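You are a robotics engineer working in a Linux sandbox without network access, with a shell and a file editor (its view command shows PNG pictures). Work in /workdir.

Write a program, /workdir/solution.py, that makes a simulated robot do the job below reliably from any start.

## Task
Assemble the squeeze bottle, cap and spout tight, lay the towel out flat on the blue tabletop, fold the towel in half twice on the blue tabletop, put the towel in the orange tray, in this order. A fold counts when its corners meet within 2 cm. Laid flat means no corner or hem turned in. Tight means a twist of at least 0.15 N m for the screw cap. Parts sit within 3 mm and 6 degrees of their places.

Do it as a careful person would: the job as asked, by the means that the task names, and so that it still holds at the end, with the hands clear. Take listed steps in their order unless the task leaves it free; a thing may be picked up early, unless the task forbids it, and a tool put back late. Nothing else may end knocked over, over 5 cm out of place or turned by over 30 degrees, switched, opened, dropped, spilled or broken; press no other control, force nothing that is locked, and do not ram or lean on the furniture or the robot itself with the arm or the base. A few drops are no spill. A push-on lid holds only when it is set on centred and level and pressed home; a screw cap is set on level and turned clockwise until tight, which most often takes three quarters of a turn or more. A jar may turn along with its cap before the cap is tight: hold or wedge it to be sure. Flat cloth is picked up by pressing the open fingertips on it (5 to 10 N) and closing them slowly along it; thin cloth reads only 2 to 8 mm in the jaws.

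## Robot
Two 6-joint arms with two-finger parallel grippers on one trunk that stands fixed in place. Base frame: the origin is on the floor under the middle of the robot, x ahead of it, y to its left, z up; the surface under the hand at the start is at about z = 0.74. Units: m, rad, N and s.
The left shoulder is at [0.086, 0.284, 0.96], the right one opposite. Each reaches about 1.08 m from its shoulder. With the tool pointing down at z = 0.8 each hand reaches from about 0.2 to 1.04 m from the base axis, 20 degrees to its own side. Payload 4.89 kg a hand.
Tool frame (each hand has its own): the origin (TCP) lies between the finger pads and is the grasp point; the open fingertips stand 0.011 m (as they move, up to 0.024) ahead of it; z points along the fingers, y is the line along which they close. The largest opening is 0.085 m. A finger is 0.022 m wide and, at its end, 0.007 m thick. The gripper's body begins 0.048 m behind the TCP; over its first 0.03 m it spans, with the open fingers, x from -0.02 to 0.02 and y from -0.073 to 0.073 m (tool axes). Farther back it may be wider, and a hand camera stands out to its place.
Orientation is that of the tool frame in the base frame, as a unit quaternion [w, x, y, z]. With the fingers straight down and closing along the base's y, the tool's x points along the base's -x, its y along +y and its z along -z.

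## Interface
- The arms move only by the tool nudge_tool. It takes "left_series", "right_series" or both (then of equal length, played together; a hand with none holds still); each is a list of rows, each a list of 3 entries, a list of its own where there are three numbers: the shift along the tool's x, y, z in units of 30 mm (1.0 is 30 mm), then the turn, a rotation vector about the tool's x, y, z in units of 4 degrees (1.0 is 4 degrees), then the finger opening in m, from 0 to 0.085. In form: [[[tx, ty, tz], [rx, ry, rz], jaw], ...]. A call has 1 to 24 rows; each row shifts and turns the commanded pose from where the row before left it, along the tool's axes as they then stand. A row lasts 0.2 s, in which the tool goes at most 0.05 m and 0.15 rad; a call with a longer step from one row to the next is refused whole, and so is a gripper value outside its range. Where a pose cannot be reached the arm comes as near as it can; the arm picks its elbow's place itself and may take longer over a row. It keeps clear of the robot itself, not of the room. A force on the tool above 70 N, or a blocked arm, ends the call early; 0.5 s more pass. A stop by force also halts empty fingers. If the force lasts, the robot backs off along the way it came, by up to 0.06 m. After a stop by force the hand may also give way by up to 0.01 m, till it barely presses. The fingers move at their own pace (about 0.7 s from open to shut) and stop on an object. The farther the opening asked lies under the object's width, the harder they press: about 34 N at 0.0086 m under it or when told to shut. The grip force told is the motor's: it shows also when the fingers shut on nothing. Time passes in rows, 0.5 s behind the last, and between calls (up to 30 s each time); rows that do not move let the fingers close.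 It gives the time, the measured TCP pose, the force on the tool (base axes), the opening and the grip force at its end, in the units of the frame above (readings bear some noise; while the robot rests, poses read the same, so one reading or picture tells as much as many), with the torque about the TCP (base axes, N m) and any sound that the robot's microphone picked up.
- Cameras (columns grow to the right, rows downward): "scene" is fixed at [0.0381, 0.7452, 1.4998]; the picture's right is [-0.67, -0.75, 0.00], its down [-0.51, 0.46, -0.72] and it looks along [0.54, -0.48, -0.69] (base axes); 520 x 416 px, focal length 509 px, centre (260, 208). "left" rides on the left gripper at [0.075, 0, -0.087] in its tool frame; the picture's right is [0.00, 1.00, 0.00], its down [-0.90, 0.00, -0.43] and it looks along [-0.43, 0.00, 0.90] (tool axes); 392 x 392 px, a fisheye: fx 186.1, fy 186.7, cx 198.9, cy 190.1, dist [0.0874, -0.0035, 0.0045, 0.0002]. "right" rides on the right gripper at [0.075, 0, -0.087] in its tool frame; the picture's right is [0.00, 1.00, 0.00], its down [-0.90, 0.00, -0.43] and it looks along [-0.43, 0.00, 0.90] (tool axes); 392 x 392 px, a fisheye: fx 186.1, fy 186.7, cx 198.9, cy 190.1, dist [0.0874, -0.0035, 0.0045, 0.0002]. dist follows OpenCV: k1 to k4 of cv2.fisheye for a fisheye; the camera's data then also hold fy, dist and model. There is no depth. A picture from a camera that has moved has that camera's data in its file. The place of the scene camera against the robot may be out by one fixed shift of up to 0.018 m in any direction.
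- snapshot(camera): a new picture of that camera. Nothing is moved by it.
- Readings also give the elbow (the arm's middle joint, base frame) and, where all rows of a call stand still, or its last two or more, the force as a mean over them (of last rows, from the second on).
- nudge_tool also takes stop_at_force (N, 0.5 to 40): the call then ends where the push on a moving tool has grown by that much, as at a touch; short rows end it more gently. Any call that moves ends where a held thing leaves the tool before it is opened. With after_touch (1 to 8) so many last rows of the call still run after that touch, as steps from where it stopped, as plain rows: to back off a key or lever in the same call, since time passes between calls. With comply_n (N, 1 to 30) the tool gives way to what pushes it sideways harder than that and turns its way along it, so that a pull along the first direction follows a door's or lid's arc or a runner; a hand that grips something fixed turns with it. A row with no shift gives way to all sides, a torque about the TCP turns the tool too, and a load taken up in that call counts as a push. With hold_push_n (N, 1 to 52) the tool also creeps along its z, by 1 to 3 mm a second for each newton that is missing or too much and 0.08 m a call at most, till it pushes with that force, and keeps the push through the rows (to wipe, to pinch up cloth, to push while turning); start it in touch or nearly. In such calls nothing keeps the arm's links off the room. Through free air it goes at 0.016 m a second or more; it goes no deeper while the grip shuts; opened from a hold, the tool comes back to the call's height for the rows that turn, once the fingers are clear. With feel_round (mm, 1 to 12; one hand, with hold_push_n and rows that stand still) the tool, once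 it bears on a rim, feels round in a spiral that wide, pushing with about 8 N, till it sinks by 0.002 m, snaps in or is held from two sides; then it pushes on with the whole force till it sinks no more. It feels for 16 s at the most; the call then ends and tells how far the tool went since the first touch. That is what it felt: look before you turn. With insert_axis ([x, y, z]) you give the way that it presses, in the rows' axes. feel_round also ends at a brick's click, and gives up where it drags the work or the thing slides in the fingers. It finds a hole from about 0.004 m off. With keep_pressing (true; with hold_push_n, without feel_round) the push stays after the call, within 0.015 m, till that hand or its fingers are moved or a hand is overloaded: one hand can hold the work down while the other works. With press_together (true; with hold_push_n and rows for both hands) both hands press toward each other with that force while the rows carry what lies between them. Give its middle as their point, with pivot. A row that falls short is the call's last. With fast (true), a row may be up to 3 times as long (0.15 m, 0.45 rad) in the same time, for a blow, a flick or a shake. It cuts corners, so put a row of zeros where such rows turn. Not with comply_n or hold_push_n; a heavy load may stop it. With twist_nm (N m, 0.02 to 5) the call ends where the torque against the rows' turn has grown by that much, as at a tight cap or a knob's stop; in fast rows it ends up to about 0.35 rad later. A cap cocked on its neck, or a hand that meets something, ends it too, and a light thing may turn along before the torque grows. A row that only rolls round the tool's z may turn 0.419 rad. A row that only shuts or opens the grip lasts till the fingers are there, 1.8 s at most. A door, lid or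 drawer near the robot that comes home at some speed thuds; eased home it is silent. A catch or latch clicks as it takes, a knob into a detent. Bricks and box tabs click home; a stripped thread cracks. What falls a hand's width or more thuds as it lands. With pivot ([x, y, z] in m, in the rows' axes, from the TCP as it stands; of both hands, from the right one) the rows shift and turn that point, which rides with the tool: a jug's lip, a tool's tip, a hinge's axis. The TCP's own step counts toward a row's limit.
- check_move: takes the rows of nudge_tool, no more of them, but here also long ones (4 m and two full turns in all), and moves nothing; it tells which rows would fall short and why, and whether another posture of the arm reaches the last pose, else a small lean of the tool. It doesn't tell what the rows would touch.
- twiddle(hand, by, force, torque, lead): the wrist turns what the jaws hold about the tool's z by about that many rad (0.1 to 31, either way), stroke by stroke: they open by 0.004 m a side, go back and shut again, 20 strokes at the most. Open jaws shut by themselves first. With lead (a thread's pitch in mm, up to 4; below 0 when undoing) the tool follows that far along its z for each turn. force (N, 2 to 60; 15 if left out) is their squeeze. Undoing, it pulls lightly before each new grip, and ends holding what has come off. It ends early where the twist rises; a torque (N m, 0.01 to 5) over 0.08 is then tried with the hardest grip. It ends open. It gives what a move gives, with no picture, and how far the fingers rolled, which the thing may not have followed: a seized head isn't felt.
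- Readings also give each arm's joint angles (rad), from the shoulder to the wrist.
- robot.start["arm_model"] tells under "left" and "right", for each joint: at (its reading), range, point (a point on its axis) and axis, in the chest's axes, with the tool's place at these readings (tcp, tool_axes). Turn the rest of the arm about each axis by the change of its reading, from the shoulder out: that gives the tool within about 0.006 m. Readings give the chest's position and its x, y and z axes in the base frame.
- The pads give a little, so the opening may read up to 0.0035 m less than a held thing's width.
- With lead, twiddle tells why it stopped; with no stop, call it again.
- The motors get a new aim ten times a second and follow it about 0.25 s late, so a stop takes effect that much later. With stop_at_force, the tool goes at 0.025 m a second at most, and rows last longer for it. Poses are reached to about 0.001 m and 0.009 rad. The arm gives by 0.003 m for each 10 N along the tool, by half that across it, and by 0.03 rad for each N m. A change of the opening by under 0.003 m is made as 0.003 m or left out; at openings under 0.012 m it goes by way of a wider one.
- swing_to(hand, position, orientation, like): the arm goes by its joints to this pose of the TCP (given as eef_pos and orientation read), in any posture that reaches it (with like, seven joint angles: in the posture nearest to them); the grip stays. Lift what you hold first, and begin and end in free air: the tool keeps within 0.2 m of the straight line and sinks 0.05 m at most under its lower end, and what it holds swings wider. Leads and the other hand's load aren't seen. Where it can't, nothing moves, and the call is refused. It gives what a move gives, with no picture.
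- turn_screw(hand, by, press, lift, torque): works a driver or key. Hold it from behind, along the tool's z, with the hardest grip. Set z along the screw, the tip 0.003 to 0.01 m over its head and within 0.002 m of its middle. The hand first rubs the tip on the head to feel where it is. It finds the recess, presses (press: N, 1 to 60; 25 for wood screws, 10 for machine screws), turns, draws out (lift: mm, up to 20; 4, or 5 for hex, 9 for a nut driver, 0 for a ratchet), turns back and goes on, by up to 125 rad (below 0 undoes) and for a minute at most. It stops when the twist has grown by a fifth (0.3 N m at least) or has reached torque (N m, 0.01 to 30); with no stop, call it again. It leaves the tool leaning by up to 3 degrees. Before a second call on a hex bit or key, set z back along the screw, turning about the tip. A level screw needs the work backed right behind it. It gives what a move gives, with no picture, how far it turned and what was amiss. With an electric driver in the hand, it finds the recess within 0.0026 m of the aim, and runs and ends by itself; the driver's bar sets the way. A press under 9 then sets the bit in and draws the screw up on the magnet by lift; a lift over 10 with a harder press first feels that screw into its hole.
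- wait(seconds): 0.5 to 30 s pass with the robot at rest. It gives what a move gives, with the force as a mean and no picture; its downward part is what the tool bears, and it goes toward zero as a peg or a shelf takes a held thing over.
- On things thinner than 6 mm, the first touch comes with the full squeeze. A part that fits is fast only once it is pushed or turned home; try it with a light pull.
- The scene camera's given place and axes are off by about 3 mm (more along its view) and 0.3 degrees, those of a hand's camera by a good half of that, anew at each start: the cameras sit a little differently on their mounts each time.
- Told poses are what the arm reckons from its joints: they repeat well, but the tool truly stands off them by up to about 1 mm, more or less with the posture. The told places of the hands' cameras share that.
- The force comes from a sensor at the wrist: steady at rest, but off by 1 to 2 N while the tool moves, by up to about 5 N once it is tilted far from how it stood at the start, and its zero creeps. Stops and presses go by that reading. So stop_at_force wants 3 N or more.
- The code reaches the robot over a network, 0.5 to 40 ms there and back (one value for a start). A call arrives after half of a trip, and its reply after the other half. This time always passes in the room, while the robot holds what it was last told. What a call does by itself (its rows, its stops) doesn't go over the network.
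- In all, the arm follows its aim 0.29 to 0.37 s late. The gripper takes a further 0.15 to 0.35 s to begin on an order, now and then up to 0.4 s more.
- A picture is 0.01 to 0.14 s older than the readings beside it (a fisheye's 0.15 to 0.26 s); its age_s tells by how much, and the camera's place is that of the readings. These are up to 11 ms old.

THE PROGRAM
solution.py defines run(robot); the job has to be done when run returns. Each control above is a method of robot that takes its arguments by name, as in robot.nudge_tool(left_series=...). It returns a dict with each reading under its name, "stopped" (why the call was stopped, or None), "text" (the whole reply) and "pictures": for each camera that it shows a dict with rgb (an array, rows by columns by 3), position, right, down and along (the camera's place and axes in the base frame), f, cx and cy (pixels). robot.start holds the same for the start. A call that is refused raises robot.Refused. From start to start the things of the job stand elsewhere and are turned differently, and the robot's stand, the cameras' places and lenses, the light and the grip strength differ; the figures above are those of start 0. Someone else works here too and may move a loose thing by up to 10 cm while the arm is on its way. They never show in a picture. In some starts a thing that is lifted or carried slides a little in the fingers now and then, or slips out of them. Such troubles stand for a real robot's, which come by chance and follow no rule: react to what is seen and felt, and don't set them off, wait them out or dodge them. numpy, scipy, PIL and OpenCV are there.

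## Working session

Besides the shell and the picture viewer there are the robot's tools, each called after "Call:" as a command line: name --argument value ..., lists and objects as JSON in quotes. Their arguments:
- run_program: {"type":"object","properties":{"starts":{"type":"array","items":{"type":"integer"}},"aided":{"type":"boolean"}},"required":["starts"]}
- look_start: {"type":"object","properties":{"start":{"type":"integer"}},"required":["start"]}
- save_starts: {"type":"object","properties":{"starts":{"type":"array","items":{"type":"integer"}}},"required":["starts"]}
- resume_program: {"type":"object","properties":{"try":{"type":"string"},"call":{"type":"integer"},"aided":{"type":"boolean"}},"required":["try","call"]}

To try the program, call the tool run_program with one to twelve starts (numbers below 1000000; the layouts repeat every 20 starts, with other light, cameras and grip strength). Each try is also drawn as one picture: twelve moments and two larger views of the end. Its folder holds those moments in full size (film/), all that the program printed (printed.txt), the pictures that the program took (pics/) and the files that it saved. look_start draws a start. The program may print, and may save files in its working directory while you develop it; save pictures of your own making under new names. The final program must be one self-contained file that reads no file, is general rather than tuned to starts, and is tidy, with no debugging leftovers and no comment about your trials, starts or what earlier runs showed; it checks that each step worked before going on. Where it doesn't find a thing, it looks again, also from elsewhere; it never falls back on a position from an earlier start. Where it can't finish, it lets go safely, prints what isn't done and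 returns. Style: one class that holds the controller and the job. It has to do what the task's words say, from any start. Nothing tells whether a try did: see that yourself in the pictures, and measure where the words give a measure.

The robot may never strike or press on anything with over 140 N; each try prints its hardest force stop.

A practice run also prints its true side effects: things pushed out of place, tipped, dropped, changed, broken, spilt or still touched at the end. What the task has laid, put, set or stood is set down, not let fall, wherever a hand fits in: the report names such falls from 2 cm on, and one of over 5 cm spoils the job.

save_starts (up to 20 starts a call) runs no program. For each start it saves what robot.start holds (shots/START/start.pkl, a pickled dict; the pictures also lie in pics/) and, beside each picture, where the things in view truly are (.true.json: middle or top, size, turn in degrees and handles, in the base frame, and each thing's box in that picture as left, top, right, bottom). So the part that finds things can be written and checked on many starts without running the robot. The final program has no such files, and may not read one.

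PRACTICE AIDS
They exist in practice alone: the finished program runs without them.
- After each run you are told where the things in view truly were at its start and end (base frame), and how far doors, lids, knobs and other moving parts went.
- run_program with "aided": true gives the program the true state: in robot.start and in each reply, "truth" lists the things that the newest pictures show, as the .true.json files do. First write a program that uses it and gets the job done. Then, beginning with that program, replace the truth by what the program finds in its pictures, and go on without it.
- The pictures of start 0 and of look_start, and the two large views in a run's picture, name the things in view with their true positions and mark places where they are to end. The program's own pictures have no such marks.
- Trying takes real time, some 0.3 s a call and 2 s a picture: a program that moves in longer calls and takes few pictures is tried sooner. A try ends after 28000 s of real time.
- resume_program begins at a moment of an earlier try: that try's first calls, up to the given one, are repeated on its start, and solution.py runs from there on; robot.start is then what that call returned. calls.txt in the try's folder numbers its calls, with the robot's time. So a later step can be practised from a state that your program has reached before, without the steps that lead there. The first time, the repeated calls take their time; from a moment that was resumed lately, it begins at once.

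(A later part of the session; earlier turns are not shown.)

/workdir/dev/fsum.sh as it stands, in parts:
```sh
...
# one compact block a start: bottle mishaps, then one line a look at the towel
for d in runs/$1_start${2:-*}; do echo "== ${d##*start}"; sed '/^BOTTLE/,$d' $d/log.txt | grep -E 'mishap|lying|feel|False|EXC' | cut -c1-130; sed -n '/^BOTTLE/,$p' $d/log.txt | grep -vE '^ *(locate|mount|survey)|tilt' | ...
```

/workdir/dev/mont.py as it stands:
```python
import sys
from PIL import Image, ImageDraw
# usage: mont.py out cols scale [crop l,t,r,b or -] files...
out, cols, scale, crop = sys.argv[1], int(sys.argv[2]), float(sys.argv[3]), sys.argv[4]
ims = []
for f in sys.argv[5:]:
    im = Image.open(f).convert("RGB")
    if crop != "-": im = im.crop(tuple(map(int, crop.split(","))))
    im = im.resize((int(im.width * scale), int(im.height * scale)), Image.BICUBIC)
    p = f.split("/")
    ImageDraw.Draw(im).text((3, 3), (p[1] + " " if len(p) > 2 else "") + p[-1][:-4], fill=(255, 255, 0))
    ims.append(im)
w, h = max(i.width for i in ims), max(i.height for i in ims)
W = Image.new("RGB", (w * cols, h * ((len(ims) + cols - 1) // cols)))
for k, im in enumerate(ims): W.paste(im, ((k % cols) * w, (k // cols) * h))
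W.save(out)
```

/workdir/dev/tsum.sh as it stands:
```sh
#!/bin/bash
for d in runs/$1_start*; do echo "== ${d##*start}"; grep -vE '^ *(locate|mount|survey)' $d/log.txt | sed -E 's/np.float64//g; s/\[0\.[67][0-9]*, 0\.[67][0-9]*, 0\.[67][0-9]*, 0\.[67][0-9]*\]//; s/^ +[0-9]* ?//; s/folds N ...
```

Call:
run_program --starts '[200,201,202,203,204,205,206,207,208,209,210,211]' --aided true

```text
start 200: the program ran to its end; ended at 288 s after 115 calls; force stops 0; side effects: none; picture: runs/050_start200/film.png
truly, at the start (base frame, m): squeeze bottle middle [0.739, 0.541, 0.804], turned -37.0 degrees; dip tube middle [0.734, 0.434, 0.806], turned -59.0 degrees; screw cap middle [0.469, 0.439, 0.752], turned -122.0 degrees; spout middle [0.759, 0.385, 0.806], turned -59.0 degrees; towel middle [0.65, 0.091, 0.76], its own corners [[0.599, 0.023, 0.741], [0.655, -0.021, 0.743], [0.639, 0.209, 0.741], [0.576, 0.231, 0.741]], 28% lying open; blue tabletop top [0.72, 0.05, 0.74], turned 90.0 degrees; tray top [0.61, -0.315, 0.744], turned -90.0 degrees; orange tray middle [0.61, -0.315, 0.757], turned -90.0 degrees; dip tube holder middle [0.747, 0.413, 0.765], turned -59.0 degrees
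truly, at the end (base frame, m): squeeze bottle middle [0.739, 0.541, 0.804], turned -37.0 degrees; dip tube middle [0.734, 0.434, 0.806], turned -59.0 degrees; screw cap middle [0.469, 0.439, 0.752], turned -122.0 degrees; spout middle [0.759, 0.385, 0.806], turned -59.0 degrees; towel middle [0.626, -0.313, 0.747], its own corners [[0.519, -0.386, 0.745], [0.52, -0.383, 0.747], [0.515, -0.38, 0.747], [0.518, -0.38, 0.749]], 26% lying open; blue tabletop top [0.72, 0.05, 0.74], turned 90.0 degrees; tray top [0.599, -0.317, 0.744], turned -89.0 degrees; orange tray middle [0.599, -0.317, 0.757], turned -89.0 degrees; stoppers carton middle [0.87, -0.4, 0.767], turned -84.0 degrees; washed medium beaker middle [0.978, -0.3, 0.787], turned -77.0 degrees; ph strips carton middle [0.84, -0.55, 0.755], turned -87.0 degrees; washed large beaker middle [0.99, -0.41, 0.796], turned -66.0 degrees; washed medium beaker middle [0.99, -0.21, 0.787], turned -88.0 degrees; washed small beaker middle [0.978, -0.12, 0.776], turned -99.0 degrees; bottle labels carton middle [0.98, -0.56, 0.785], turned -90.0 degrees

start 201: the program ran to its end; ended at 438 s after 171 calls; force stops 0; side effects: none; picture: runs/050_start201/film.png
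truly, at the start (base frame, m): squeeze bottle middle [0.709, 0.279, 0.804], turned -47.0 degrees; dip tube middle [0.813, 0.19, 0.806], turned -91.0 degrees; screw cap middle [0.541, 0.322, 0.752], turned -48.0 degrees; spout middle [0.808, 0.135, 0.806], turned -91.0 degrees; towel middle [0.66, -0.019, 0.758], its own corners [[0.591, -0.079, 0.741], [0.664, -0.137, 0.741], [0.642, 0.078, 0.741], [0.619, 0.098, 0.741]], 26% lying open; blue tabletop top [0.77, -0.05, 0.74], turned 90.0 degrees; tray top [0.66, -0.415, 0.744], turned -90.0 degrees; dip tube holder middle [0.813, 0.166, 0.765], turned -91.0 degrees; squeeze bottle leaflet middle [0.984, 0.247, 0.873], turned -93.0 degrees; lens tissues carton middle [0.89, 0.54, 0.757], turned -93.0 degrees
truly, at the end (base frame, m): squeeze bottle middle [0.709, 0.279, 0.804], turned -47.0 degrees; dip tube middle [0.813, 0.19, 0.806], turned -91.0 degrees; spout middle [0.808, 0.135, 0.806], turned -91.0 degrees; towel middle [0.652, -0.415, 0.747], its own corners [[0.551, -0.493, 0.745], [0.548, -0.49, 0.746], [0.546, -0.486, 0.749], [0.544, -0.484, 0.75]], 25% lying open; blue tabletop top [0.77, -0.05, 0.74], turned 90.0 degrees; tray top [0.66, -0.415, 0.744], turned -90.0 degrees; orange tray middle [0.66, -0.415, 0.757], turned -90.0 degrees; stoppers carton middle [0.92, -0.5, 0.767], turned -84.0 degrees; washed medium beaker middle [1.028, -0.4, 0.787], turned -77.0 degrees; ph strips carton middle [0.89, -0.65, 0.755], turned -87.0 degrees; washed large beaker middle [1.04, -0.51, 0.796], turned -66.0 degrees; washed medium beaker middle [1.04, -0.31, 0.787], turned -88.0 degrees; washed small beaker middle [1.028, -0.22, 0.776], turned -99.0 degrees; bottle labels carton middle [1.03, -0.66, 0.785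], turned -90.0 degrees

start 202: the program ran to its end; ended at 327 s after 124 calls; force stops 0; side effects: none; picture: runs/050_start202/film.png
truly, at the start (base frame, m): squeeze bottle middle [0.644, 0.335, 0.804], turned -56.0 degrees; dip tube middle [0.761, 0.293, 0.806], turned -125.0 degrees; screw cap middle [0.47, 0.34, 0.752], turned -121.0 degrees; spout middle [0.727, 0.251, 0.806], turned -125.0 degrees; towel middle [0.616, 0.037, 0.759], its own corners [[0.534, 0.012, 0.741], [0.553, -0.058, 0.752], [0.684, 0.139, 0.741], [0.577, 0.173, 0.741]], 29% lying open; blue tabletop top [0.72, 0.0, 0.74], turned 90.0 degrees; tray top [0.61, -0.365, 0.744], turned -90.0 degrees; dip tube holder middle [0.747, 0.273, 0.765], turned -125.0 degrees
truly, at the end (base frame, m): squeeze bottle middle [0.644, 0.335, 0.804], turned -56.0 degrees; dip tube middle [0.761, 0.293, 0.806], turned -125.0 degrees; screw cap middle [0.47, 0.34, 0.752], turned -121.0 degrees; spout middle [0.727, 0.251, 0.806], turned -125.0 degrees; towel middle [0.603, -0.373, 0.747], its own corners [[0.499, -0.454, 0.745], [0.5, -0.453, 0.747], [0.499, -0.449, 0.748], [0.511, -0.45, 0.75]], 26% lying open; blue tabletop top [0.72, 0.0, 0.74], turned 90.0 degrees; tray top [0.61, -0.365, 0.744], turned -90.0 degrees; orange tray middle [0.61, -0.365, 0.757], turned -90.0 degrees; stoppers carton middle [0.87, -0.45, 0.767], turned -84.0 degrees; washed medium beaker middle [0.978, -0.35, 0.787], turned -77.0 degrees; ph strips carton middle [0.84, -0.6, 0.755], turned -87.0 degrees; washed large beaker middle [0.99, -0.46, 0.796], turned -66.0 degrees; washed medium beaker middle [0.99, -0.26, 0.787], turned -88.0 degrees; washed small beaker middle [0.978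, -0.17, 0.776], turned -99.0 degrees

start 203: the program ran to its end; ended at 351 s after 116 calls; force stops 0; side effects: none; picture: runs/050_start203/film.png
truly, at the start (base frame, m): squeeze bottle middle [0.677, 0.298, 0.804], turned -96.0 degrees; dip tube middle [0.717, 0.455, 0.806], turned -117.0 degrees; screw cap middle [0.815, 0.508, 0.752], turned 92.0 degrees; spout middle [0.688, 0.408, 0.806], turned -117.0 degrees; towel middle [0.629, 0.038, 0.758], its own corners [[0.582, -0.04, 0.741], [0.655, -0.084, 0.741], [0.624, 0.163, 0.741], [0.553, 0.177, 0.741]], 27% lying open; blue tabletop top [0.72, 0.05, 0.74], turned 90.0 degrees; tray top [0.61, -0.315, 0.744], turned -90.0 degrees; dip tube holder middle [0.706, 0.433, 0.765], turned -117.0 degrees; orange tray middle [0.61, -0.315, 0.757], turned -90.0 degrees
truly, at the end (base frame, m): squeeze bottle middle [0.678, 0.299, 0.804], turned -100.0 degrees; dip tube middle [0.717, 0.455, 0.806], turned -117.0 degrees; screw cap middle [0.815, 0.508, 0.752], turned 92.0 degrees; spout middle [0.688, 0.408, 0.806], turned -117.0 degrees; towel middle [0.516, 0.044, 0.743], its own corners [[0.665, 0.247, 0.76], [0.438, 0.237, 0.767], [0.413, -0.149, 0.773], [0.638, -0.17, 0.741]], 83% lying open; blue tabletop top [0.72, 0.05, 0.74], turned 90.0 degrees; tray top [0.61, -0.315, 0.744], turned -90.0 degrees; squeeze bottle leaflet middle [0.895, 0.217, 0.873], turned -91.0 degrees; dip tube holder middle [0.706, 0.433, 0.765], turned -117.0 degrees; orange tray middle [0.61, -0.315, 0.757], turned -90.0 degrees

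start 204: the program ran to its end; ended at 341 s after 102 calls; force stops 1, the hardest at 81 N; side effects: wu bottle on the floor; picture: runs/050_start204/film.png
truly, at the start (base frame, m): squeeze bottle middle [0.379, 0.202, 0.804], turned -117.0 degrees; dip tube middle [0.682, 0.395, 0.806], turned -114.0 degrees; screw cap middle [0.503, 0.467, 0.752], turned -27.0 degrees; spout middle [0.657, 0.347, 0.806], turned -114.0 degrees; towel middle [0.626, 0.058, 0.757], its own corners [[0.571, -0.016, 0.741], [0.641, -0.055, 0.749], [0.626, 0.189, 0.741], [0.561, 0.201, 0.741]], 26% lying open; blue tabletop top [0.67, 0.05, 0.74], turned 90.0 degrees; tray top [0.56, -0.315, 0.744], turned -90.0 degrees; dip tube holder middle [0.673, 0.373, 0.765], turned -114.0 degrees; orange tray middle [0.56, -0.315, 0.757], turned -90.0 degrees
truly, at the end (base frame, m): squeeze bottle middle [-0.304, 0.673, 0.028], turned 62.0 degrees; dip tube middle [0.682, 0.395, 0.806], turned -114.0 degrees; screw cap middle [0.503, 0.467, 0.752], turned -27.0 degrees; spout middle [0.657, 0.347, 0.806], turned -114.0 degrees; towel middle [0.469, 0.038, 0.743], its own corners [[0.394, -0.179, 0.742], [0.399, -0.179, 0.741], [0.398, 0.258, 0.741], [0.393, 0.255, 0.742]], 51% lying open; blue tabletop top [0.67, 0.05, 0.74], turned 90.0 degrees; tray top [0.56, -0.315, 0.744], turned -90.0 degrees; squeeze bottle leaflet middle [0.871, 0.215, 0.873], turned -88.0 degrees; dip tube holder middle [0.673, 0.373, 0.765], turned -114.0 degrees; orange tray middle [0.56, -0.315, 0.757], turned -90.0 degrees

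start 205: the program ran to its end; ended at 318 s after 128 calls; force stops 0; side effects: none; picture: runs/050_start205/film.png
truly, at the start (base frame, m): squeeze bottle middle [0.573, 0.496, 0.804], turned -69.0 degrees; dip tube middle [0.697, 0.352, 0.806], turned -124.0 degrees; screw cap middle [0.459, 0.248, 0.752], turned -114.0 degrees; spout middle [0.663, 0.309, 0.806], turned -124.0 degrees; towel middle [0.618, 0.1, 0.757], its own corners [[0.553, 0.05, 0.741], [0.592, -0.015, 0.741], [0.666, 0.214, 0.741], [0.573, 0.239, 0.741]], 30% lying open; blue tabletop top [0.67, 0.05, 0.74], turned 90.0 degrees; tray top [0.56, -0.315, 0.744], turned -90.0 degrees; dip tube holder middle [0.684, 0.332, 0.765], turned -124.0 degrees; orange tray middle [0.56, -0.315, 0.757], turned -90.0 degrees
truly, at the end (base frame, m): squeeze bottle middle [0.573, 0.496, 0.804], turned -69.0 degrees; dip tube middle [0.697, 0.352, 0.806], turned -124.0 degrees; screw cap middle [0.463, 0.253, 0.752], turned -103.0 degrees; spout middle [0.663, 0.309, 0.806], turned -124.0 degrees; towel middle [0.442, 0.061, 0.735], its own corners [[0.3, -0.038, 0.663], [0.267, 0.061, 0.666], [0.495, 0.155, 0.741], [0.606, -0.031, 0.743]], 44% lying open; blue tabletop top [0.67, 0.05, 0.74], turned 90.0 degrees; tray top [0.56, -0.315, 0.744], turned -90.0 degrees; dip tube holder middle [0.684, 0.332, 0.765], turned -124.0 degrees; orange tray middle [0.56, -0.315, 0.757], turned -90.0 degrees

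start 206: the program ran to its end; ended at 346 s after 99 calls; force stops 0; side effects: none; picture: runs/050_start206/film.png
truly, at the start (base frame, m): squeeze bottle middle [0.474, 0.227, 0.804], turned 119.0 degrees; dip tube middle [0.753, 0.202, 0.806], turned -101.0 degrees; screw cap middle [0.584, 0.212, 0.752], turned -165.0 degrees; spout middle [0.738, 0.15, 0.806], turned -101.0 degrees; towel middle [0.701, -0.038, 0.757], its own corners [[0.656, -0.115, 0.741], [0.723, -0.16, 0.741], [0.671, 0.067, 0.741], [0.623, 0.131, 0.741]], 30% lying open; blue tabletop top [0.72, -0.1, 0.74], turned 90.0 degrees; tray top [0.61, -0.465, 0.744], turned -90.0 degrees; dip tube holder middle [0.748, 0.179, 0.765], turned -101.0 degrees; squeeze bottle leaflet middle [0.921, 0.172, 0.873], turned -88.0 degrees; orange tray middle [0.61, -0.465, 0.757], turned -90.0 degrees
truly, at the end (base frame, m): squeeze bottle middle [0.474, 0.227, 0.804], turned 119.0 degrees; dip tube middle [0.753, 0.202, 0.806], turned -101.0 degrees; screw cap middle [0.584, 0.212, 0.752], turned -165.0 degrees; spout middle [0.738, 0.15, 0.806], turned -101.0 degrees; towel middle [0.486, -0.115, 0.745], its own corners [[0.627, -0.245, 0.741], [0.378, -0.254, 0.765], [0.451, 0.044, 0.742], [0.652, 0.055, 0.741]], 68% lying open; blue tabletop top [0.72, -0.1, 0.74], turned 90.0 degrees; tray top [0.61, -0.465, 0.744], turned -90.0 degrees; dip tube holder middle [0.748, 0.179, 0.765], turned -101.0 degrees; orange tray middle [0.61, -0.465, 0.757], turned -90.0 degrees

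start 207: the program ran to its end; ended at 346 s after 102 calls; force stops 0; side effects: none; picture: runs/050_start207/film.png
truly, at the start (base frame, m): squeeze bottle middle [0.511, 0.254, 0.804], turned -60.0 degrees; dip tube middle [0.602, 0.369, 0.806], turned -80.0 degrees; screw cap middle [0.508, 0.405, 0.752], turned -54.0 degrees; spout middle [0.608, 0.315, 0.806], turned -80.0 degrees; towel middle [0.502, 0.027, 0.758], its own corners [[0.456, -0.05, 0.741], [0.541, -0.086, 0.743], [0.49, 0.156, 0.741], [0.396, 0.106, 0.741]], 29% lying open; blue tabletop top [0.67, 0.0, 0.74], turned 90.0 degrees; tray top [0.56, -0.365, 0.744], turned -90.0 degrees; dip tube holder middle [0.606, 0.346, 0.765], turned -80.0 degrees; orange tray middle [0.56, -0.365, 0.757], turned -90.0 degrees; squeeze bottle leaflet middle [0.842, 0.21, 0.873], turned -90.0 degrees
truly, at the end (base frame, m): squeeze bottle middle [0.511, 0.252, 0.804], turned -61.0 degrees; dip tube middle [0.602, 0.369, 0.806], turned -80.0 degrees; screw cap middle [0.508, 0.405, 0.752], turned -54.0 degrees; spout middle [0.608, 0.315, 0.806], turned -80.0 degrees; towel middle [0.412, -0.012, 0.734], its own corners [[0.309, -0.226, 0.679], [0.563, -0.226, 0.741], [0.559, 0.204, 0.741], [0.307, 0.201, 0.678]], 84% lying open; blue tabletop top [0.67, 0.0, 0.74], turned 90.0 degrees; tray top [0.56, -0.365, 0.744], turned -90.0 degrees; dip tube holder middle [0.606, 0.346, 0.765], turned -80.0 degrees; squeeze bottle leaflet middle [0.842, 0.21, 0.873], turned -90.0 degrees; orange tray middle [0.56, -0.365, 0.757], turned -90.0 degrees

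start 208: the program ran to its end; ended at 284 s after 107 calls; force stops 0; side effects: none; picture: runs/050_start208/film.png
truly, at the start (base frame, m): squeeze bottle middle [0.769, 0.507, 0.804], turned -169.0 degrees; dip tube middle [0.853, 0.354, 0.806], turned -82.0 degrees; screw cap middle [0.878, 0.471, 0.752], turned 98.0 degrees; spout middle [0.856, 0.299, 0.806], turned -82.0 degrees; towel middle [0.715, 0.13, 0.758], its own corners [[0.654, 0.076, 0.741], [0.708, 0.01, 0.742], [0.744, 0.239, 0.741], [0.645, 0.209, 0.741]], 27% lying open; blue tabletop top [0.77, 0.05, 0.74], turned 90.0 degrees; tray top [0.66, -0.315, 0.744], turned -90.0 degrees; dip tube holder middle [0.856, 0.33, 0.765], turned -82.0 degrees
truly, at the end (base frame, m): squeeze bottle middle [0.769, 0.507, 0.804], turned -169.0 degrees; dip tube middle [0.853, 0.354, 0.806], turned -82.0 degrees; screw cap middle [0.878, 0.471, 0.752], turned 98.0 degrees; spout middle [0.856, 0.299, 0.806], turned -82.0 degrees; towel middle [0.613, 0.0, 0.755], its own corners [[0.611, -0.202, 0.75], [0.582, -0.012, 0.741], [0.529, -0.011, 0.741], [0.523, 0.025, 0.741]], 25% lying open; blue tabletop top [0.77, 0.05, 0.74], turned 90.0 degrees; tray top [0.66, -0.315, 0.744], turned -90.0 degrees; squeeze bottle leaflet middle [1.008, 0.218, 0.873], turned -91.0 degrees; dip tube holder middle [0.856, 0.33, 0.765], turned -82.0 degrees; orange tray middle [0.66, -0.315, 0.757], turned -90.0 degrees

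start 209: the program ran to its end; ended at 335 s after 128 calls; force stops 0; side effects: none; picture: runs/050_start209/film.png
truly, at the start (base frame, m): squeeze bottle middle [0.759, 0.512, 0.804], turned 81.0 degrees; dip tube middle [0.654, 0.391, 0.806], turned -110.0 degrees; screw cap middle [0.613, 0.284, 0.752], turned 175.0 degrees; spout middle [0.632, 0.341, 0.806], turned -110.0 degrees; towel middle [0.557, 0.077, 0.758], its own corners [[0.477, 0.046, 0.741], [0.526, -0.022, 0.741], [0.611, 0.194, 0.741], [0.508, 0.22, 0.741]], 28% lying open; blue tabletop top [0.67, 0.05, 0.74], turned 90.0 degrees; tray top [0.56, -0.315, 0.744], turned -90.0 degrees; dip tube holder middle [0.646, 0.369, 0.765], turned -110.0 degrees; squeeze bottle leaflet middle [0.877, 0.235, 0.873], turned -100.0 degrees; lens tissues carton middle [0.79, 0.64, 0.757], turned -93.0 degrees; orange tray middle [0.56, -0.315, 0.757], turned -90.0 degrees
truly, at the end (base frame, m): squeeze bottle middle [0.759, 0.512, 0.804], turned 81.0 degrees; dip tube middle [0.654, 0.391, 0.806], turned -110.0 degrees; screw cap middle [0.613, 0.284, 0.752], turned 175.0 degrees; spout middle [0.632, 0.341, 0.806], turned -110.0 degrees; towel middle [0.557, -0.316, 0.747], its own corners [[0.455, -0.394, 0.745], [0.455, -0.39, 0.747], [0.449, -0.388, 0.747], [0.449, -0.387, 0.749]], 28% lying open; blue tabletop top [0.67, 0.05, 0.74], turned 90.0 degrees; tray top [0.56, -0.315, 0.744], turned -90.0 degrees; orange tray middle [0.56, -0.315, 0.757], turned -90.0 degrees; stoppers carton middle [0.82, -0.4, 0.767], turned -84.0 degrees; washed medium beaker middle [0.928, -0.3, 0.787], turned -77.0 degrees; ph strips carton middle [0.79, -0.55, 0.755], turned -87.0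 degrees; washed large beaker middle [0.94, -0.41, 0.796], turned -66.0 degrees; dip tube holder middle [0.646, 0.369, 0.765], turned -110.0 degrees; washed medium beaker middle [0.94, -0.21, 0.787], turned -88.0 degrees; washed small beaker middle [0.928, -0.12, 0.776], turned -99.0 degrees

start 210: the program ran to its end; ended at 271 s after 109 calls; force stops 0; side effects: none; picture: runs/050_start210/film.png
truly, at the start (base frame, m): squeeze bottle middle [0.511, 0.364, 0.804], turned -92.0 degrees; dip tube middle [0.74, 0.385, 0.806], turned -88.0 degrees; screw cap middle [0.547, 0.564, 0.752], turned -125.0 degrees; spout middle [0.738, 0.33, 0.806], turned -88.0 degrees; towel middle [0.538, 0.097, 0.758], its own corners [[0.479, 0.042, 0.741], [0.535, -0.025, 0.741], [0.548, 0.201, 0.741], [0.434, 0.189, 0.741]], 28% lying open; blue tabletop top [0.67, 0.1, 0.74], turned 90.0 degrees; tray top [0.56, -0.265, 0.744], turned -90.0 degrees; orange tray middle [0.56, -0.265, 0.757], turned -90.0 degrees; dip tube holder middle [0.741, 0.361, 0.765], turned -88.0 degrees
truly, at the end (base frame, m): squeeze bottle middle [0.576, 0.369, 0.768], turned -81.0 degrees; dip tube middle [0.74, 0.385, 0.806], turned -88.0 degrees; screw cap middle [0.547, 0.564, 0.752], turned -125.0 degrees; spout middle [0.738, 0.33, 0.806], turned -88.0 degrees; towel middle [0.463, 0.077, 0.743], its own corners [[0.356, 0.0, 0.741], [0.357, 0.0, 0.743], [0.356, 0.017, 0.744], [0.364, 0.011, 0.746]], 26% lying open; blue tabletop top [0.67, 0.1, 0.74], turned 90.0 degrees; tray top [0.56, -0.265, 0.744], turned -90.0 degrees; dip tube holder middle [0.741, 0.361, 0.765], turned -88.0 degrees; orange tray middle [0.56, -0.265, 0.757], turned -90.0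 degrees

start 211: the program ran to its end; ended at 329 s after 172 calls; force stops 0; side effects: none; picture: runs/050_start211/film.png
truly, at the start (base frame, m): squeeze bottle middle [0.563, 0.45, 0.804], turned 16.0 degrees; dip tube middle [0.825, 0.409, 0.806], turned -76.0 degrees; screw cap middle [0.699, 0.416, 0.752], turned -53.0 degrees; spout middle [0.835, 0.355, 0.806], turned -76.0 degrees; towel middle [0.66, 0.14, 0.759], its own corners [[0.598, 0.081, 0.741], [0.662, 0.02, 0.753], [0.663, 0.249, 0.741], [0.582, 0.251, 0.741]], 23% lying open; blue tabletop top [0.77, 0.1, 0.74], turned 90.0 degrees; tray top [0.66, -0.265, 0.744], turned -90.0 degrees; orange tray middle [0.66, -0.265, 0.757], turned -90.0 degrees; dip tube holder middle [0.831, 0.385, 0.765], turned -76.0 degrees
truly, at the end (base frame, m): squeeze bottle middle [0.563, 0.45, 0.804], turned 16.0 degrees; dip tube middle [0.825, 0.409, 0.806], turned -76.0 degrees; screw cap middle [0.699, 0.416, 0.752], turned -53.0 degrees; spout middle [0.835, 0.355, 0.806], turned -76.0 degrees; towel middle [0.577, 0.082, 0.743], its own corners [[0.496, -0.113, 0.744], [0.501, -0.113, 0.741], [0.513, 0.284, 0.741], [0.51, 0.28, 0.742]], 47% lying open; blue tabletop top [0.77, 0.1, 0.74], turned 90.0 degrees; tray top [0.66, -0.265, 0.744], turned -90.0 degrees; dip tube holder middle [0.831, 0.385, 0.765], turned -76.0 degrees; orange tray middle [0.66, -0.265, 0.757], turned -90.0 degrees; washed small beaker middle [1.04, 0.0, 0.776], turned -110.0 degrees; washed small beaker middle [1.028, -0.07, 0.776], turned -99.0 degrees; squeeze bottle leaflet middle [1.003, 0.352, 0.873], turned -94.0 degrees
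```

```bash
cd /workdir; for s in 200 201 202 203 204 205 206 207 208 209 210 211; do echo "== $s"; grep -vE 'tilt' runs/050_start$s/log.txt | sed -E 's/np.float64//g; s/\[0\.[67][0-9]*, 0\.[67][0-9]*, 0\.[67][0-9]*, 0\.[67][0-9]*\]//; s/^ +[0-9]* ?//; s/folds None.*/-/; s/0\.00([0-9]+)/.\1/g; s/pinched /p/; s/ None//; s/\[.guarded.*//; s/ \[\] */ /; s/hang /h/; s/slack (-?0\.[0-9]{0,3})[0-9]*/s\1/; s/True/T/g; s/False/F/g; s/, /,/g; s/^track/@/' | tr '\n' ';' | sed 's/;see /\n/g; s/;@/\n   /g' | uniq -f2 | cut -c1-170; echo; done
```

```text
== 200
see 2 t 2 0.28 0.804 [71,67] ;-;h-1 F;p[.27,.41];s0.021
16 t 46 0.76 0.791 ;-;h1 T;p[.27,.27];slack .18
31 t 99 0.94 0.763 ;-;h-1 T;p[.2,.24];slack -.06
44 t 139 0.84 0.748 ;-;slide
55 t 161 0.99 0.747 ;folds 0 0.3245 0.4519 0.9729 0.0115;p[.36,.32]
67 t 198 0.5 0.755 [5,8] ;folds 1 0.1671 0.4591 0.961 0.0122;sense 1;p[.36,.36]
    lift 75 [[-83,-20,-193],[-77,-18,-198],[-78,4,-207],[-87,8,-194]]
    turned 77 [[9,-84,-197],[9,-79,-200],[-13,-79,-209],[-8,-89,-193]];reach T
    front 80 [[5,-83,-196],[3,-80,-199],[-23,-79,-207],[-16,-91,-192]]
    front 81 [[7,-83,-196],[4,-80,-199],[-21,-79,-207],[-14,-90,-192]]
    front 82 [[9,-83,-196],[7,-80,-199],[-18,-79,-207],[-11,-90,-192]]
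    low 84 [[11,-85,-197],[9,-81,-199],[-11,-79,-208],[-6,-91,-191]]
    edge 86 [[-39,-89,-174],[-38,-83,-175],[-53,-80,-185],[-49,-94,-168]]
92 t 243 0.26 0.756 [4,11,9,4,2,9] [[2,-3,-1],[2,1,1],[-6,4,0],[1,-1,2]];folds 2 0.232 0.166 0.9752 0.0105;scooped .65;lifted .36
    raised 98 [[-37,-80,-184],[-39,-77,-183],[-47,-74,-184],[-40,-78,-181]]
    hung 100 [[-3,-71,-205],[-4,-69,-202],[-23,-62,-207],[-24,-63,-198]]
    front 103 [[3,-66,-206],[2,-65,-204],[-14,-58,-210],[-16,-59,-201]]
    front 104 [[3,-66,-206],[1,-65,-203],[-14,-58,-210],[-17,-59,-201]]
    edge 106 [[-24,-71,-200],[-24,-67,-197],[-33,-65,-202],[-34,-67,-192]]
    rim 108 [[-160,-79,-49],[-160,-75,-47],[-165,-73,-47],[-160,-75,-46]]
114 t 288 0.26 0.757 [4,7,6,7,4,4] [[1,-4,-2],[2,-1,0],[-3,2,0],[0,2,2]];EXC <run_path>.Stop: done ;

== 201
see 2 t 2 0.26 0.809 [93,30] ;-;h-1 F;p[0.0,.64];p[0.0,.6];p[0.0,.6];mishap the towel is not in the fingers
13 t 46 0.26 0.794 [97,42] ;-;h-1 F;p[.69,.8];s0.044
27 t 90 0.54 0.78 ;-;h1 F;p[.23,.23];s0.068
40 t 133 0.68 0.777 ;-;h-1 F;p[.23,.21];slack .6
52 t 171 0.89 0.768 ;-;h1 T;p[.23,.23];slack -.29
65 t 213 0.91 0.768 ;-;h-1 T;p[.23,.23];slack -.21
78 t 249 0.85 0.745 ;-;slide
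89 t 272 1.0 0.746 ;folds 0 0.3236 0.4501 0.9792 .93;p[.23,.23]
100 t 309 0.5 0.754 [5,7] ;folds 1 0.165 0.46 0.9658 0.013
121 t 343 0.52 0.754 [5,5] ;sense 1;p[.37,.44]
    lift 131 [[-82,-16,-199],[-78,-11,-206],[-78,7,-205],[-83,9,-201]]
    turned 133 [[13,-79,-200],[7,-78,-206],[-11,-75,-205],[-12,-82,-201]];reach T
    front 136 [[11,-80,-200],[5,-80,-206],[-14,-77,-205],[-15,-85,-201]]
    front 137 [[14,-80,-200],[8,-79,-206],[-11,-77,-206],[-13,-84,-201]]
    front 138 [[16,-80,-200],[10,-79,-206],[-8,-77,-206],[-10,-84,-201]]
    low 140 [[14,-77,-201],[8,-77,-207],[-10,-74,-206],[-11,-82,-201]]
    edge 142 [[-37,-84,-176],[-44,-83,-181],[-55,-79,-180],[-56,-86,-175]]
148 t 392 0.26 0.755 [4,5,2,7,4,3] [[2,-2,-2],[-1,0,-1],[0,1,1],[-2,0,3]];folds 2 0.231 0.1671 0.9686 .95;scooped .64;lifted .39
    raised 154 [[-49,-77,-184],[-52,-75,-184],[-53,-74,-182],[-54,-74,-181]]
    hung 156 [[17,-75,-201],[14,-68,-207],[3,-64,-205],[-4,-64,-202]]
    front 159 [[11,-76,-199],[9,-68,-206],[-4,-65,-204],[-7,-65,-202]]
    front 160 [[11,-76,-199],[8,-68,-206],[-4,-65,-204],[-7,-65,-202]]
    edge 162 [[-16,-73,-194],[-20,-67,-200],[-33,-63,-198],[-35,-66,-195]]
    rim 164 [[-171,-80,-49],[-174,-77,-48],[-174,-74,-45],[-176,-73,-44]]
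170 t 438 0.25 0.759 [4,9,5,12,8,3] [[4,-5,-3],[1,-2,-2],[-1,2,1],[-3,4,2]];EXC <run_path>.Stop: done ;

== 202
see 2 t 2 0.29 0.804 [73] ;-;h-1 F;p[.32,.29];s0.040
15 t 42 0.72 0.777 ;-;slide
26 t 65 0.95 0.763 ;-;h1 T;p[.26,.26];slack -.04
41 t 114 0.89 0.769 ;-;h-1 T;p[.26,.26];s-0.0
54 t 168 0.84 0.744 ;-;slide
63 t 188 0.99 0.744 ;folds 0 0.3205 0.4461 0.9795 .98;p[.38,.26]
76 t 228 0.49 0.755 [6,7] ;folds 1 0.1653 0.456 0.9569 0.0131;sense 1;p[.35,.77]
    lift 84 [[-84,-9,-201],[-76,-10,-205],[-77,7,-205],[-87,6,-194]]
    turned 86 [[12,-85,-199],[13,-77,-203],[-7,-79,-204],[-5,-88,-194]];reach T
    front 89 [[2,-84,-200],[3,-78,-204],[-14,-79,-204],[-11,-88,-194]]
    front 90 [[4,-83,-200],[5,-78,-204],[-13,-79,-204],[-10,-88,-194]]
    front 91 [[5,-83,-200],[6,-78,-204],[-12,-79,-204],[-9,-88,-194]]
    low 93 [[11,-83,-200],[12,-78,-204],[-9,-79,-204],[-8,-89,-194]]
    edge 95 [[-47,-84,-178],[-47,-82,-179],[-57,-84,-178],[-56,-91,-168]]
101 t 281 0.26 0.757 [3,3,2,8,7,6] [[-2,1,-2],[0,2,0],[-1,0,1],[3,-4,1]];folds 2 0.2285 0.1677 0.9615 0.011;scooped 0.0102;lifted .9
    raised 107 [[-42,-74,-185],[-41,-73,-183],[-43,-75,-182],[-28,-75,-179]]
    hung 109 [[33,-48,-212],[29,-49,-210],[6,-57,-211],[2,-54,-192]]
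    front 112 [[34,-52,-210],[29,-53,-209],[6,-61,-209],[2,-58,-192]]
    edge 115 [[-19,-73,-202],[-20,-75,-200],[-31,-67,-202],[-32,-63,-185]]
    rim 117 [[-182,-87,-49],[-180,-88,-48],[-182,-82,-46],[-168,-83,-44]]
123 t 327 0.26 0.764 [2,6,4,14,12,12] [[-3,-3,-3],[-2,-2,-1],[-3,3,0],[9,2,2]];EXC <run_path>.Stop: done ;

== 203
see 2 t 2 0.27 0.802 [85,72] ;-;h-1 F;p[.24,.65];s0.032
14 t 44 0.38 0.785 [61,14] ;-;h1 F;p[.24,0.0];p[.24,.37];s-0.037
32 t 108 0.52 0.775 ;-;p[.07];p[.07];p[0.0];mishap the towel is not in the fingers
44 t 151 0.52 0.776 
46 t 153 0.52 0.776 ;-;p[.2]
61 t 191 0.22 0.793 [25] ;-;h-1 F;p[.44,.37];s0.119
75 t 231 0.24 0.782 [83,22] ;-;h1 F;p[.2,.24];s0.082
90 t 270 0.7 0.768 ;-;h-1 F;p[.24,.24];s0.046
102 t 302 0.78 0.778 ;-;h1 F;p[0.0,.24];p[.31,.24];s0.013
115 t 351 0.83 0.773 ;EXC <run_path>.Stop: cap ;

== 204
see 2 t 2 0.26 0.795 [81,66] ;-;h-1 F;p[.2,.24];s0.020;mishap stopped in row 24 (left hand): the force on the tool passed its limit at 81 N (the readings are from after t
22 t 68 0.33 0.788 [81] ;-;h1 F;p[.15,0.0];p[.15,.48];s0.080
38 t 120 0.44 0.77 [80] ;-;h-1 F;p[.2,.2];s0.024;heard: thud,thud;heard: thud
51 t 171 0.81 0.77 ;-;h1 T;p[.24,.24];slack .18
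66 t 221 0.91 0.77 ;-;h-1 T;p[.24,.2];slack -.3
79 t 280 0.85 0.746 ;-;slide
88 t 300 1.0 0.747 ;folds 0 0.3233 0.4501 0.9793 .83;p[.24,.24]
101 t 341 0.51 0.755 [5,6] ;EXC <run_path>.Stop: cap ;

== 205
see 2 t 2 0.3 0.806 [76,96] ;-;h-1 F;p[0.0,.39];p[.24,.39];s0.032
16 t 48 0.67 0.789 ;-;h1 F;p[.24,.21];s0.047
31 t 91 0.82 0.77 ;-;h-1 T;p[.24,.21];slack -.19
46 t 132 0.83 0.769 ;-;slide
55 t 153 0.99 0.765 ;folds 0 0.3239 0.4495 0.9749 .98;p[.24,.24]
67 t 189 0.5 0.77 [9,6] ;folds 1 0.169 0.459 0.937 0.0157
86 t 216 0.5 0.77 [8,7] ;sense 1;p[.36,.84]
    lift 95 [[-86,-6,-198],[-74,10,-198],[-57,11,-203],[-61,16,-196]]
    turned 97 [[2,-84,-199],[-14,-72,-199],[-15,-54,-205],[-15,-59,-197]];reach T
    front 100 [[-3,-82,-200],[-20,-71,-199],[-23,-54,-205],[-23,-60,-197]]
    front 101 [[-3,-82,-200],[-20,-71,-199],[-22,-54,-205],[-22,-60,-197]]
    front 102 [[-2,-82,-200],[-19,-71,-199],[-22,-54,-205],[-21,-60,-197]]
    low 104 [[7,-85,-199],[-9,-74,-199],[-11,-55,-204],[-12,-62,-196]]
    edge 106 [[-47,-83,-179],[-66,-75,-176],[-62,-55,-180],[-62,-63,-171]]
112 t 264 0.28 0.756 [9,24,21,18,14,9] [[1,-11,-5],[1,-8,4],[-4,12,1],[3,6,2]];-;h1 F;p[.27,0.0];p[.27,.48];s0.129
127 t 317 0.44 0.769 ;EXC <run_path>.Stop: cap ;

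== 206
see 2 t 3 0.3 0.804 [81,80] 
4 t 5 0.3 0.804 [81,80] ;-;h-1 F;p[0.0,.72];p[0.0,.72];p[.21,.72];s0.055
23 t 84 0.44 0.789 [87] ;-;h1 F;p[0.0,.15];p[.21,.15];s0.050
38 t 147 0.43 0.777 [91,42] ;-;h-1 F;p[0.0,.24];p[.6,.24];s0.072
53 t 196 0.65 0.775 ;-;h1 F;p[0.0,.21];p[.15,.21];slack -.22;mishap the towel is not in the fingers
69 t 254 0.3 0.781 [92,100] ;-;h-1 F;p[.24,.36];s-0.034
84 t 304 0.51 0.772 ;-;h1 F;p[.24,.45];s0.052
98 t 346 0.68 0.769 ;EXC <run_path>.Stop: cap ;

== 207
see 2 t 2 0.29 0.807 [92] ;-;h-1 F;p[.19,.37];s0.034
15 t 42 0.78 0.772 ;-;h1 F;p[.22,.22];slack .67
28 t 91 0.9 0.769 ;-;h-1 T;p[.22,.19];slack .12
41 t 131 0.84 0.744 ;-;slide
50 t 152 0.97 0.757 ;-;h1 T;p[0.0,0.0];p[0.0,.19];p[0.0,.19];mishap the towel is not in the fingers
63 t 201 0.95 0.764 ;-;h1 T;p[0.0,0.0];p[0.0,.19];p[0.0,.19];mishap the towel is not in the fingers
74 t 246 0.95 0.776 ;-;h1 F;p[0.0,.19];p[.59,.19];s0.030
88 t 305 0.85 0.762 ;-;h-1 T;p[.22,.19];slack -.09
101 t 346 0.84 0.745 ;EXC <run_path>.Stop: cap ;

== 208
see 2 t 2 0.27 0.804 [85] 
4 t 4 0.27 0.804 [85] ;-;h-1 F;p[.21,.39];s0.061
16 t 43 0.65 0.77 ;-;h1 F;p[0.0117,.48];slack .7
31 t 91 0.97 0.766 ;-;h-1 T;p[.24,.24];s0.0
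44 t 131 0.84 0.765 ;-;slide
53 t 152 1.0 0.751 ;folds 0 0.3227 0.4461 0.9741 .82;p[.33,.51]
64 t 188 0.5 0.757 [10,7] ;folds 1 0.1643 0.4563 0.9534 0.0156;sense 1;p[.39,.39]
    lift 72 [[-121,-1,-151],[-70,11,-204],[-75,18,-205],[-81,17,-198]]
    turned 74 [[-12,-111,-152],[-4,-69,-205],[-11,-73,-207],[-9,-79,-199]];reach T
    front 77 [[-12,-112,-151],[-9,-68,-205],[-17,-73,-206],[-15,-79,-198]]
    front 78 [[-10,-113,-151],[-8,-68,-205],[-16,-73,-206],[-14,-79,-198]]
    front 79 [[-9,-113,-152],[-7,-68,-205],[-15,-73,-206],[-13,-79,-199]]
    low 81 [[-7,-110,-155],[-4,-69,-205],[-10,-73,-207],[-9,-81,-197]]
    edge 83 [[-53,-125,-121],[-46,-60,-183],[-53,-62,-185],[-51,-71,-176]]
89 t 234 0.3 0.77 [89,85,5,78,11,6] [[49,-40,-1],[-19,17,-1],[-17,13,0],[-12,9,1]];-;h1 F;p[0.0,.21];p[.39,.21];mishap stopped in row 3 (left hand): the held thing left t
106 t 284 0.25 0.786 [53,70,36] ;EXC <run_path>.Stop: cap ;

== 209
see 2 t 2 0.28 0.807 [84] ;-;h-1 F;p[.26,.32];s0.024
15 t 52 0.81 0.77 ;-;h1 T;p[.26,.26];slack -.11
28 t 102 0.9 0.767 ;-;h-1 T;p[.26,.19];slack -.19
41 t 154 0.84 0.746 ;-;slide
50 t 174 1.0 0.745 ;folds 0 0.3227 0.448 0.9767 .94;p[.29,.29]
61 t 210 0.5 0.755 [5,7] ;folds 1 0.1667 0.453 0.9608 0.0117
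80 t 237 0.5 0.752 [5,6] ;sense 1;p[.32,.9]
    lift 88 [[-81,-13,-201],[-74,-14,-203],[-77,14,-207],[-80,15,-201]]
    turned 90 [[5,-82,-201],[6,-75,-204],[-15,-80,-206],[-16,-84,-200]];reach T
    front 93 [[-1,-82,-201],[-1,-75,-204],[-24,-80,-206],[-24,-84,-200]]
    front 94 [[1,-82,-202],[2,-75,-204],[-22,-80,-206],[-22,-84,-200]]
    front 95 [[2,-82,-202],[3,-75,-204],[-21,-80,-206],[-21,-84,-200]]
    low 97 [[13,-80,-203],[13,-74,-205],[-8,-78,-208],[-9,-83,-201]]
    edge 99 [[-46,-84,-179],[-46,-80,-180],[-58,-81,-183],[-58,-86,-176]]
105 t 291 0.26 0.754 [4,6,7,6,7,1] [[3,-1,-2],[2,4,-1],[-2,-2,1],[-2,-2,2]];folds 2 0.2288 0.1651 0.9863 .73;scooped .45;lifted .38
    raised 111 [[-46,-77,-184],[-48,-74,-184],[-53,-78,-184],[-52,-78,-182]]
    hung 113 [[4,-72,-202],[-3,-69,-203],[-15,-69,-206],[-17,-66,-203]]
    front 116 [[12,-71,-201],[7,-67,-203],[-5,-66,-207],[-7,-65,-204]]
    front 117 [[12,-72,-201],[7,-67,-203],[-6,-66,-207],[-7,-65,-204]]
    edge 119 [[-19,-76,-196],[-20,-70,-198],[-28,-68,-202],[-29,-69,-197]]
    rim 121 [[-171,-80,-49],[-172,-75,-48],[-176,-74,-47],[-176,-73,-45]]
127 t 335 0.28 0.759 [4,9,6,10,7,2] [[3,-4,-2],[3,0,0],[-3,2,0],[-3,3,2]];EXC <run_path>.Stop: done ;

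== 210
see 2 t 2 0.28 0.805 [87] ;-;h-1 F;p[.2,.52];s0.039
15 t 46 0.71 0.776 ;-;h1 F;p[.23,.23];slack .4
30 t 90 0.89 0.768 ;-;h-1 T;p[.23,.2];slack .21;mishap a pose is out of reach
44 t 129 0.83 0.745 ;-;slide
53 t 149 0.83 0.745 ;-;slide
62 t 169 1.0 0.745 ;folds 0 0.317 0.44 0.9808 .83;p[.23,.23]
73 t 200 0.51 0.755 [6,7] ;folds 1 0.1627 0.449 0.9555 0.0118;sense 1;p[.43,.75]
    lift 81 [[-82,-16,-201],[-79,-17,-204],[-61,1,-204],[-73,-3,-194]]
    turned 83 [[10,-83,-202],[11,-80,-205],[-11,-61,-204],[-7,-73,-195]];reach T
    front 86 [[0,-84,-201],[0,-83,-204],[-19,-63,-202],[-14,-75,-193]]
    front 87 [[1,-84,-201],[1,-83,-204],[-18,-63,-203],[-13,-75,-193]]
    front 88 [[2,-84,-201],[3,-83,-204],[-16,-63,-203],[-12,-75,-194]]
    low 90 [[12,-82,-202],[12,-81,-204],[-11,-61,-204],[-7,-74,-194]]
    edge 92 [[-45,-84,-179],[-46,-83,-180],[-57,-62,-178],[-53,-73,-169]]
98 t 249 0.26 0.753 [2,17,16,12,11,7] [[-1,-7,-2],[0,-6,0],[-1,10,1],[3,4,2]];folds 2 0.2229 0.1702 0.9516 0.0144;scooped .41;lifted .2;mishap the towel is not in the fin
108 t 271 0.26 0.758 [2,17,17,14,13,10] [[-2,-7,-2],[-1,-7,0],[-2,10,1],[6,4,3]];EXC <run_path>.Stop: cap ;

== 211
see 2 t 2 0.23 0.806 [89,81] ;-;h-1 F;p[.73,.45];s0.068
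14 t 43 0.58 0.774 ;-;h1 F;p[.2,.25];slack .48
29 t 92 0.9 0.764 ;-;h-1 T;p[.25,.2];slack -.11
42 t 140 0.84 0.75 ;-;slide
51 t 160 1.0 0.75 ;folds 0 0.3249 0.4501 0.9734 .83;p[.25,.25]
62 t 199 0.51 0.755 [7,7] ;folds 1 0.1655 0.463 0.9612 0.0137
83 t 229 0.51 0.753 [7,6] ;sense 1;p[.39,.84];mishap a pose is out of reach;mishap a pose is out of reach;mishap a pose is out of reach;mishap a pose is out of reach;mish
```

```bash
cd /workdir; python3 dev/mont.py tmp/a.png 6 0.48 40,0,580,410 runs/049_start111/m2{19,33,46,60,75,85}.png runs/049_start111/m302.png runs/050_start203/m0{02,14,32,61,75,90}.png runs/050_start203/m1*.png runs/050_start207/m0{41,50,63,74,88}.png runs/050_start205/m0{46,55,67}.png runs/050_start205/m1{12,27}.png runs/050_start208/m0{53,64,89}.png runs/050_start208/m106.png runs/050_start210/m098.png; tail -5 runs/050_start211/trace.txt | cut -c1-420; awk '$1>=90 && $1<=97' runs/050_start211/trace.txt | cut -c1-420
```

```text
167 wait t=325.4 {'seconds': 0.5} | l [0.6466, 0.0892, 0.9093] F[-0.1, 0.4, -0.1] T[-0.05, -0.02, -0.02] w0.0848 | r [0.5244, 0.0882, 0.9052] F[-0.2, 0.1, -0.7] T[-0.04, -0.03, 0.0] w0.0851 []
168 nudge_tool t=326.2 {} | l [0.6466, 0.0892, 0.9093] F[-0.2, 0.2, -0.2] T[-0.02, -0.01, -0.01] w0.0848 | r [0.5244, 0.0882, 0.9052] F[0.0, 0.1, -0.8] T[-0.02, -0.01, 0.0] w0.0851 ['left hand out of reach, approached as far as the arm can: row 1 (row 1: the arm would meet the other arm; short by 0.018 m and 0.105 rad)', 'right hand out of reach, approached as far as the arm can: row 1 (row 1: the arm would meet the 
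169 wait t=327.2 {'seconds': 0.5} | l [0.6466, 0.0892, 0.9093] F[-0.2, 0.1, 0.0] T[-0.01, -0.02, -0.02] w0.0848 | r [0.5244, 0.0882, 0.9052] F[-0.3, 0.5, -0.7] T[-0.09, -0.04, -0.01] w0.0851 []
170 nudge_tool t=328.1 {} | l [0.6465, 0.0892, 0.9093] F[-0.4, 0.1, -0.3] T[0.0, -0.05, -0.02] w0.0848 | r [0.5244, 0.0882, 0.9052] F[-0.1, 0.3, -1.2] T[-0.06, -0.03, -0.01] w0.0851 ['left hand out of reach, approached as far as the arm can: row 1 (row 1: the arm would meet the other arm; short by 0.018 m and 0.105 rad)', 'right hand out of reach, approached as far as the arm can: row 1 (row 1: the arm would meet the
171 wait t=329.1 {'seconds': 0.5} | l [0.6466, 0.0892, 0.9093] F[-0.3, 0.5, 0.0] T[-0.07, -0.06, -0.02] w0.0848 | r [0.5244, 0.0882, 0.9052] F[-0.3, 0.0, -0.9] T[-0.01, -0.05, 0.0] w0.0851 []
90 nudge_tool t=251.7 {} | l [0.6467, 0.0903, 0.7767] F[-0.9, 1.0, -0.5] T[-0.12, -0.11, 0.0] w0.0036 | r [0.5245, 0.0883, 0.7692] F[1.1, 0.6, 4.4] T[0.01, 0.0, -0.01] w0.0076 ['right hand out of reach, approached as far as the arm can: row 1 (row 1: the arm would meet the other arm; short by 0.009 m and 0.0 rad)']
91 wait t=252.7 {'seconds': 0.5} | l [0.6467, 0.0902, 0.7769] F[-0.7, 0.6, -0.7] T[-0.08, -0.08, 0.0] w0.0036 | r [0.5245, 0.0883, 0.7691] F[1.4, 0.3, 4.1] T[0.05, 0.03, 0.0] w0.0076 []
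92 nudge_tool t=255.2 {} | l [0.6468, 0.0902, 0.7768] F[-0.7, 0.7, -0.8] T[-0.08, -0.07, 0.01] w0.0501 | r [0.5248, 0.0885, 0.7709] F[-0.2, 0.4, -0.5] T[-0.07, -0.05, 0.0] w0.0501 []
93 nudge_tool t=256.8 {} | l [0.6466, 0.0893, 0.9092] F[-0.3, 0.4, -0.2] T[-0.05, -0.03, -0.01] w0.0501 | r [0.5244, 0.0882, 0.9051] F[-0.1, 0.5, -1.1] T[-0.08, -0.03, -0.01] w0.0501 []
94 nudge_tool t=258.3 {} | l [0.6466, 0.0892, 0.9093] F[-0.4, 0.2, -0.1] T[-0.03, -0.04, -0.02] w0.0848 | r [0.5244, 0.0882, 0.9052] F[0.0, 0.2, -0.8] T[-0.03, 0.0, 0.0] w0.0851 ['left hand out of reach, approached as far as the arm can: row 1 (row 1: the arm would meet the other arm; short by 0.018 m and 0.105 rad)', 'right hand out of reach, approached as far as the arm can: row 1 (row 1: the arm would meet the oth
95 wait t=259.3 {'seconds': 0.5} | l [0.6466, 0.0892, 0.9093] F[-0.4, 0.3, -0.1] T[-0.04, -0.04, -0.02] w0.0848 | r [0.5244, 0.0882, 0.9052] F[0.0, 0.4, -0.6] T[-0.07, 0.0, -0.01] w0.0851 []
96 nudge_tool t=260.1 {} | l [0.6466, 0.0892, 0.9093] F[-0.5, 0.2, -0.3] T[-0.03, -0.05, -0.03] w0.0848 | r [0.5244, 0.0882, 0.9052] F[-0.1, 0.0, -0.7] T[-0.01, -0.02, 0.0] w0.0851 ['left hand out of reach, approached as far as the arm can: row 1 (row 1: the arm would meet the other arm; short by 0.018 m and 0.105 rad)', 'right hand out of reach, approached as far as the arm can: row 1 (row 1: the arm would meet the 
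97 wait t=261.1 {'seconds': 0.5} | l [0.6465, 0.0892, 0.9093] F[-0.4, 0.6, 0.0] T[-0.07, -0.06, -0.01] w0.0848 | r [0.5244, 0.0882, 0.9052] F[-0.1, 0.3, -0.9] T[-0.05, -0.02, -0.01] w0.0851 []
```

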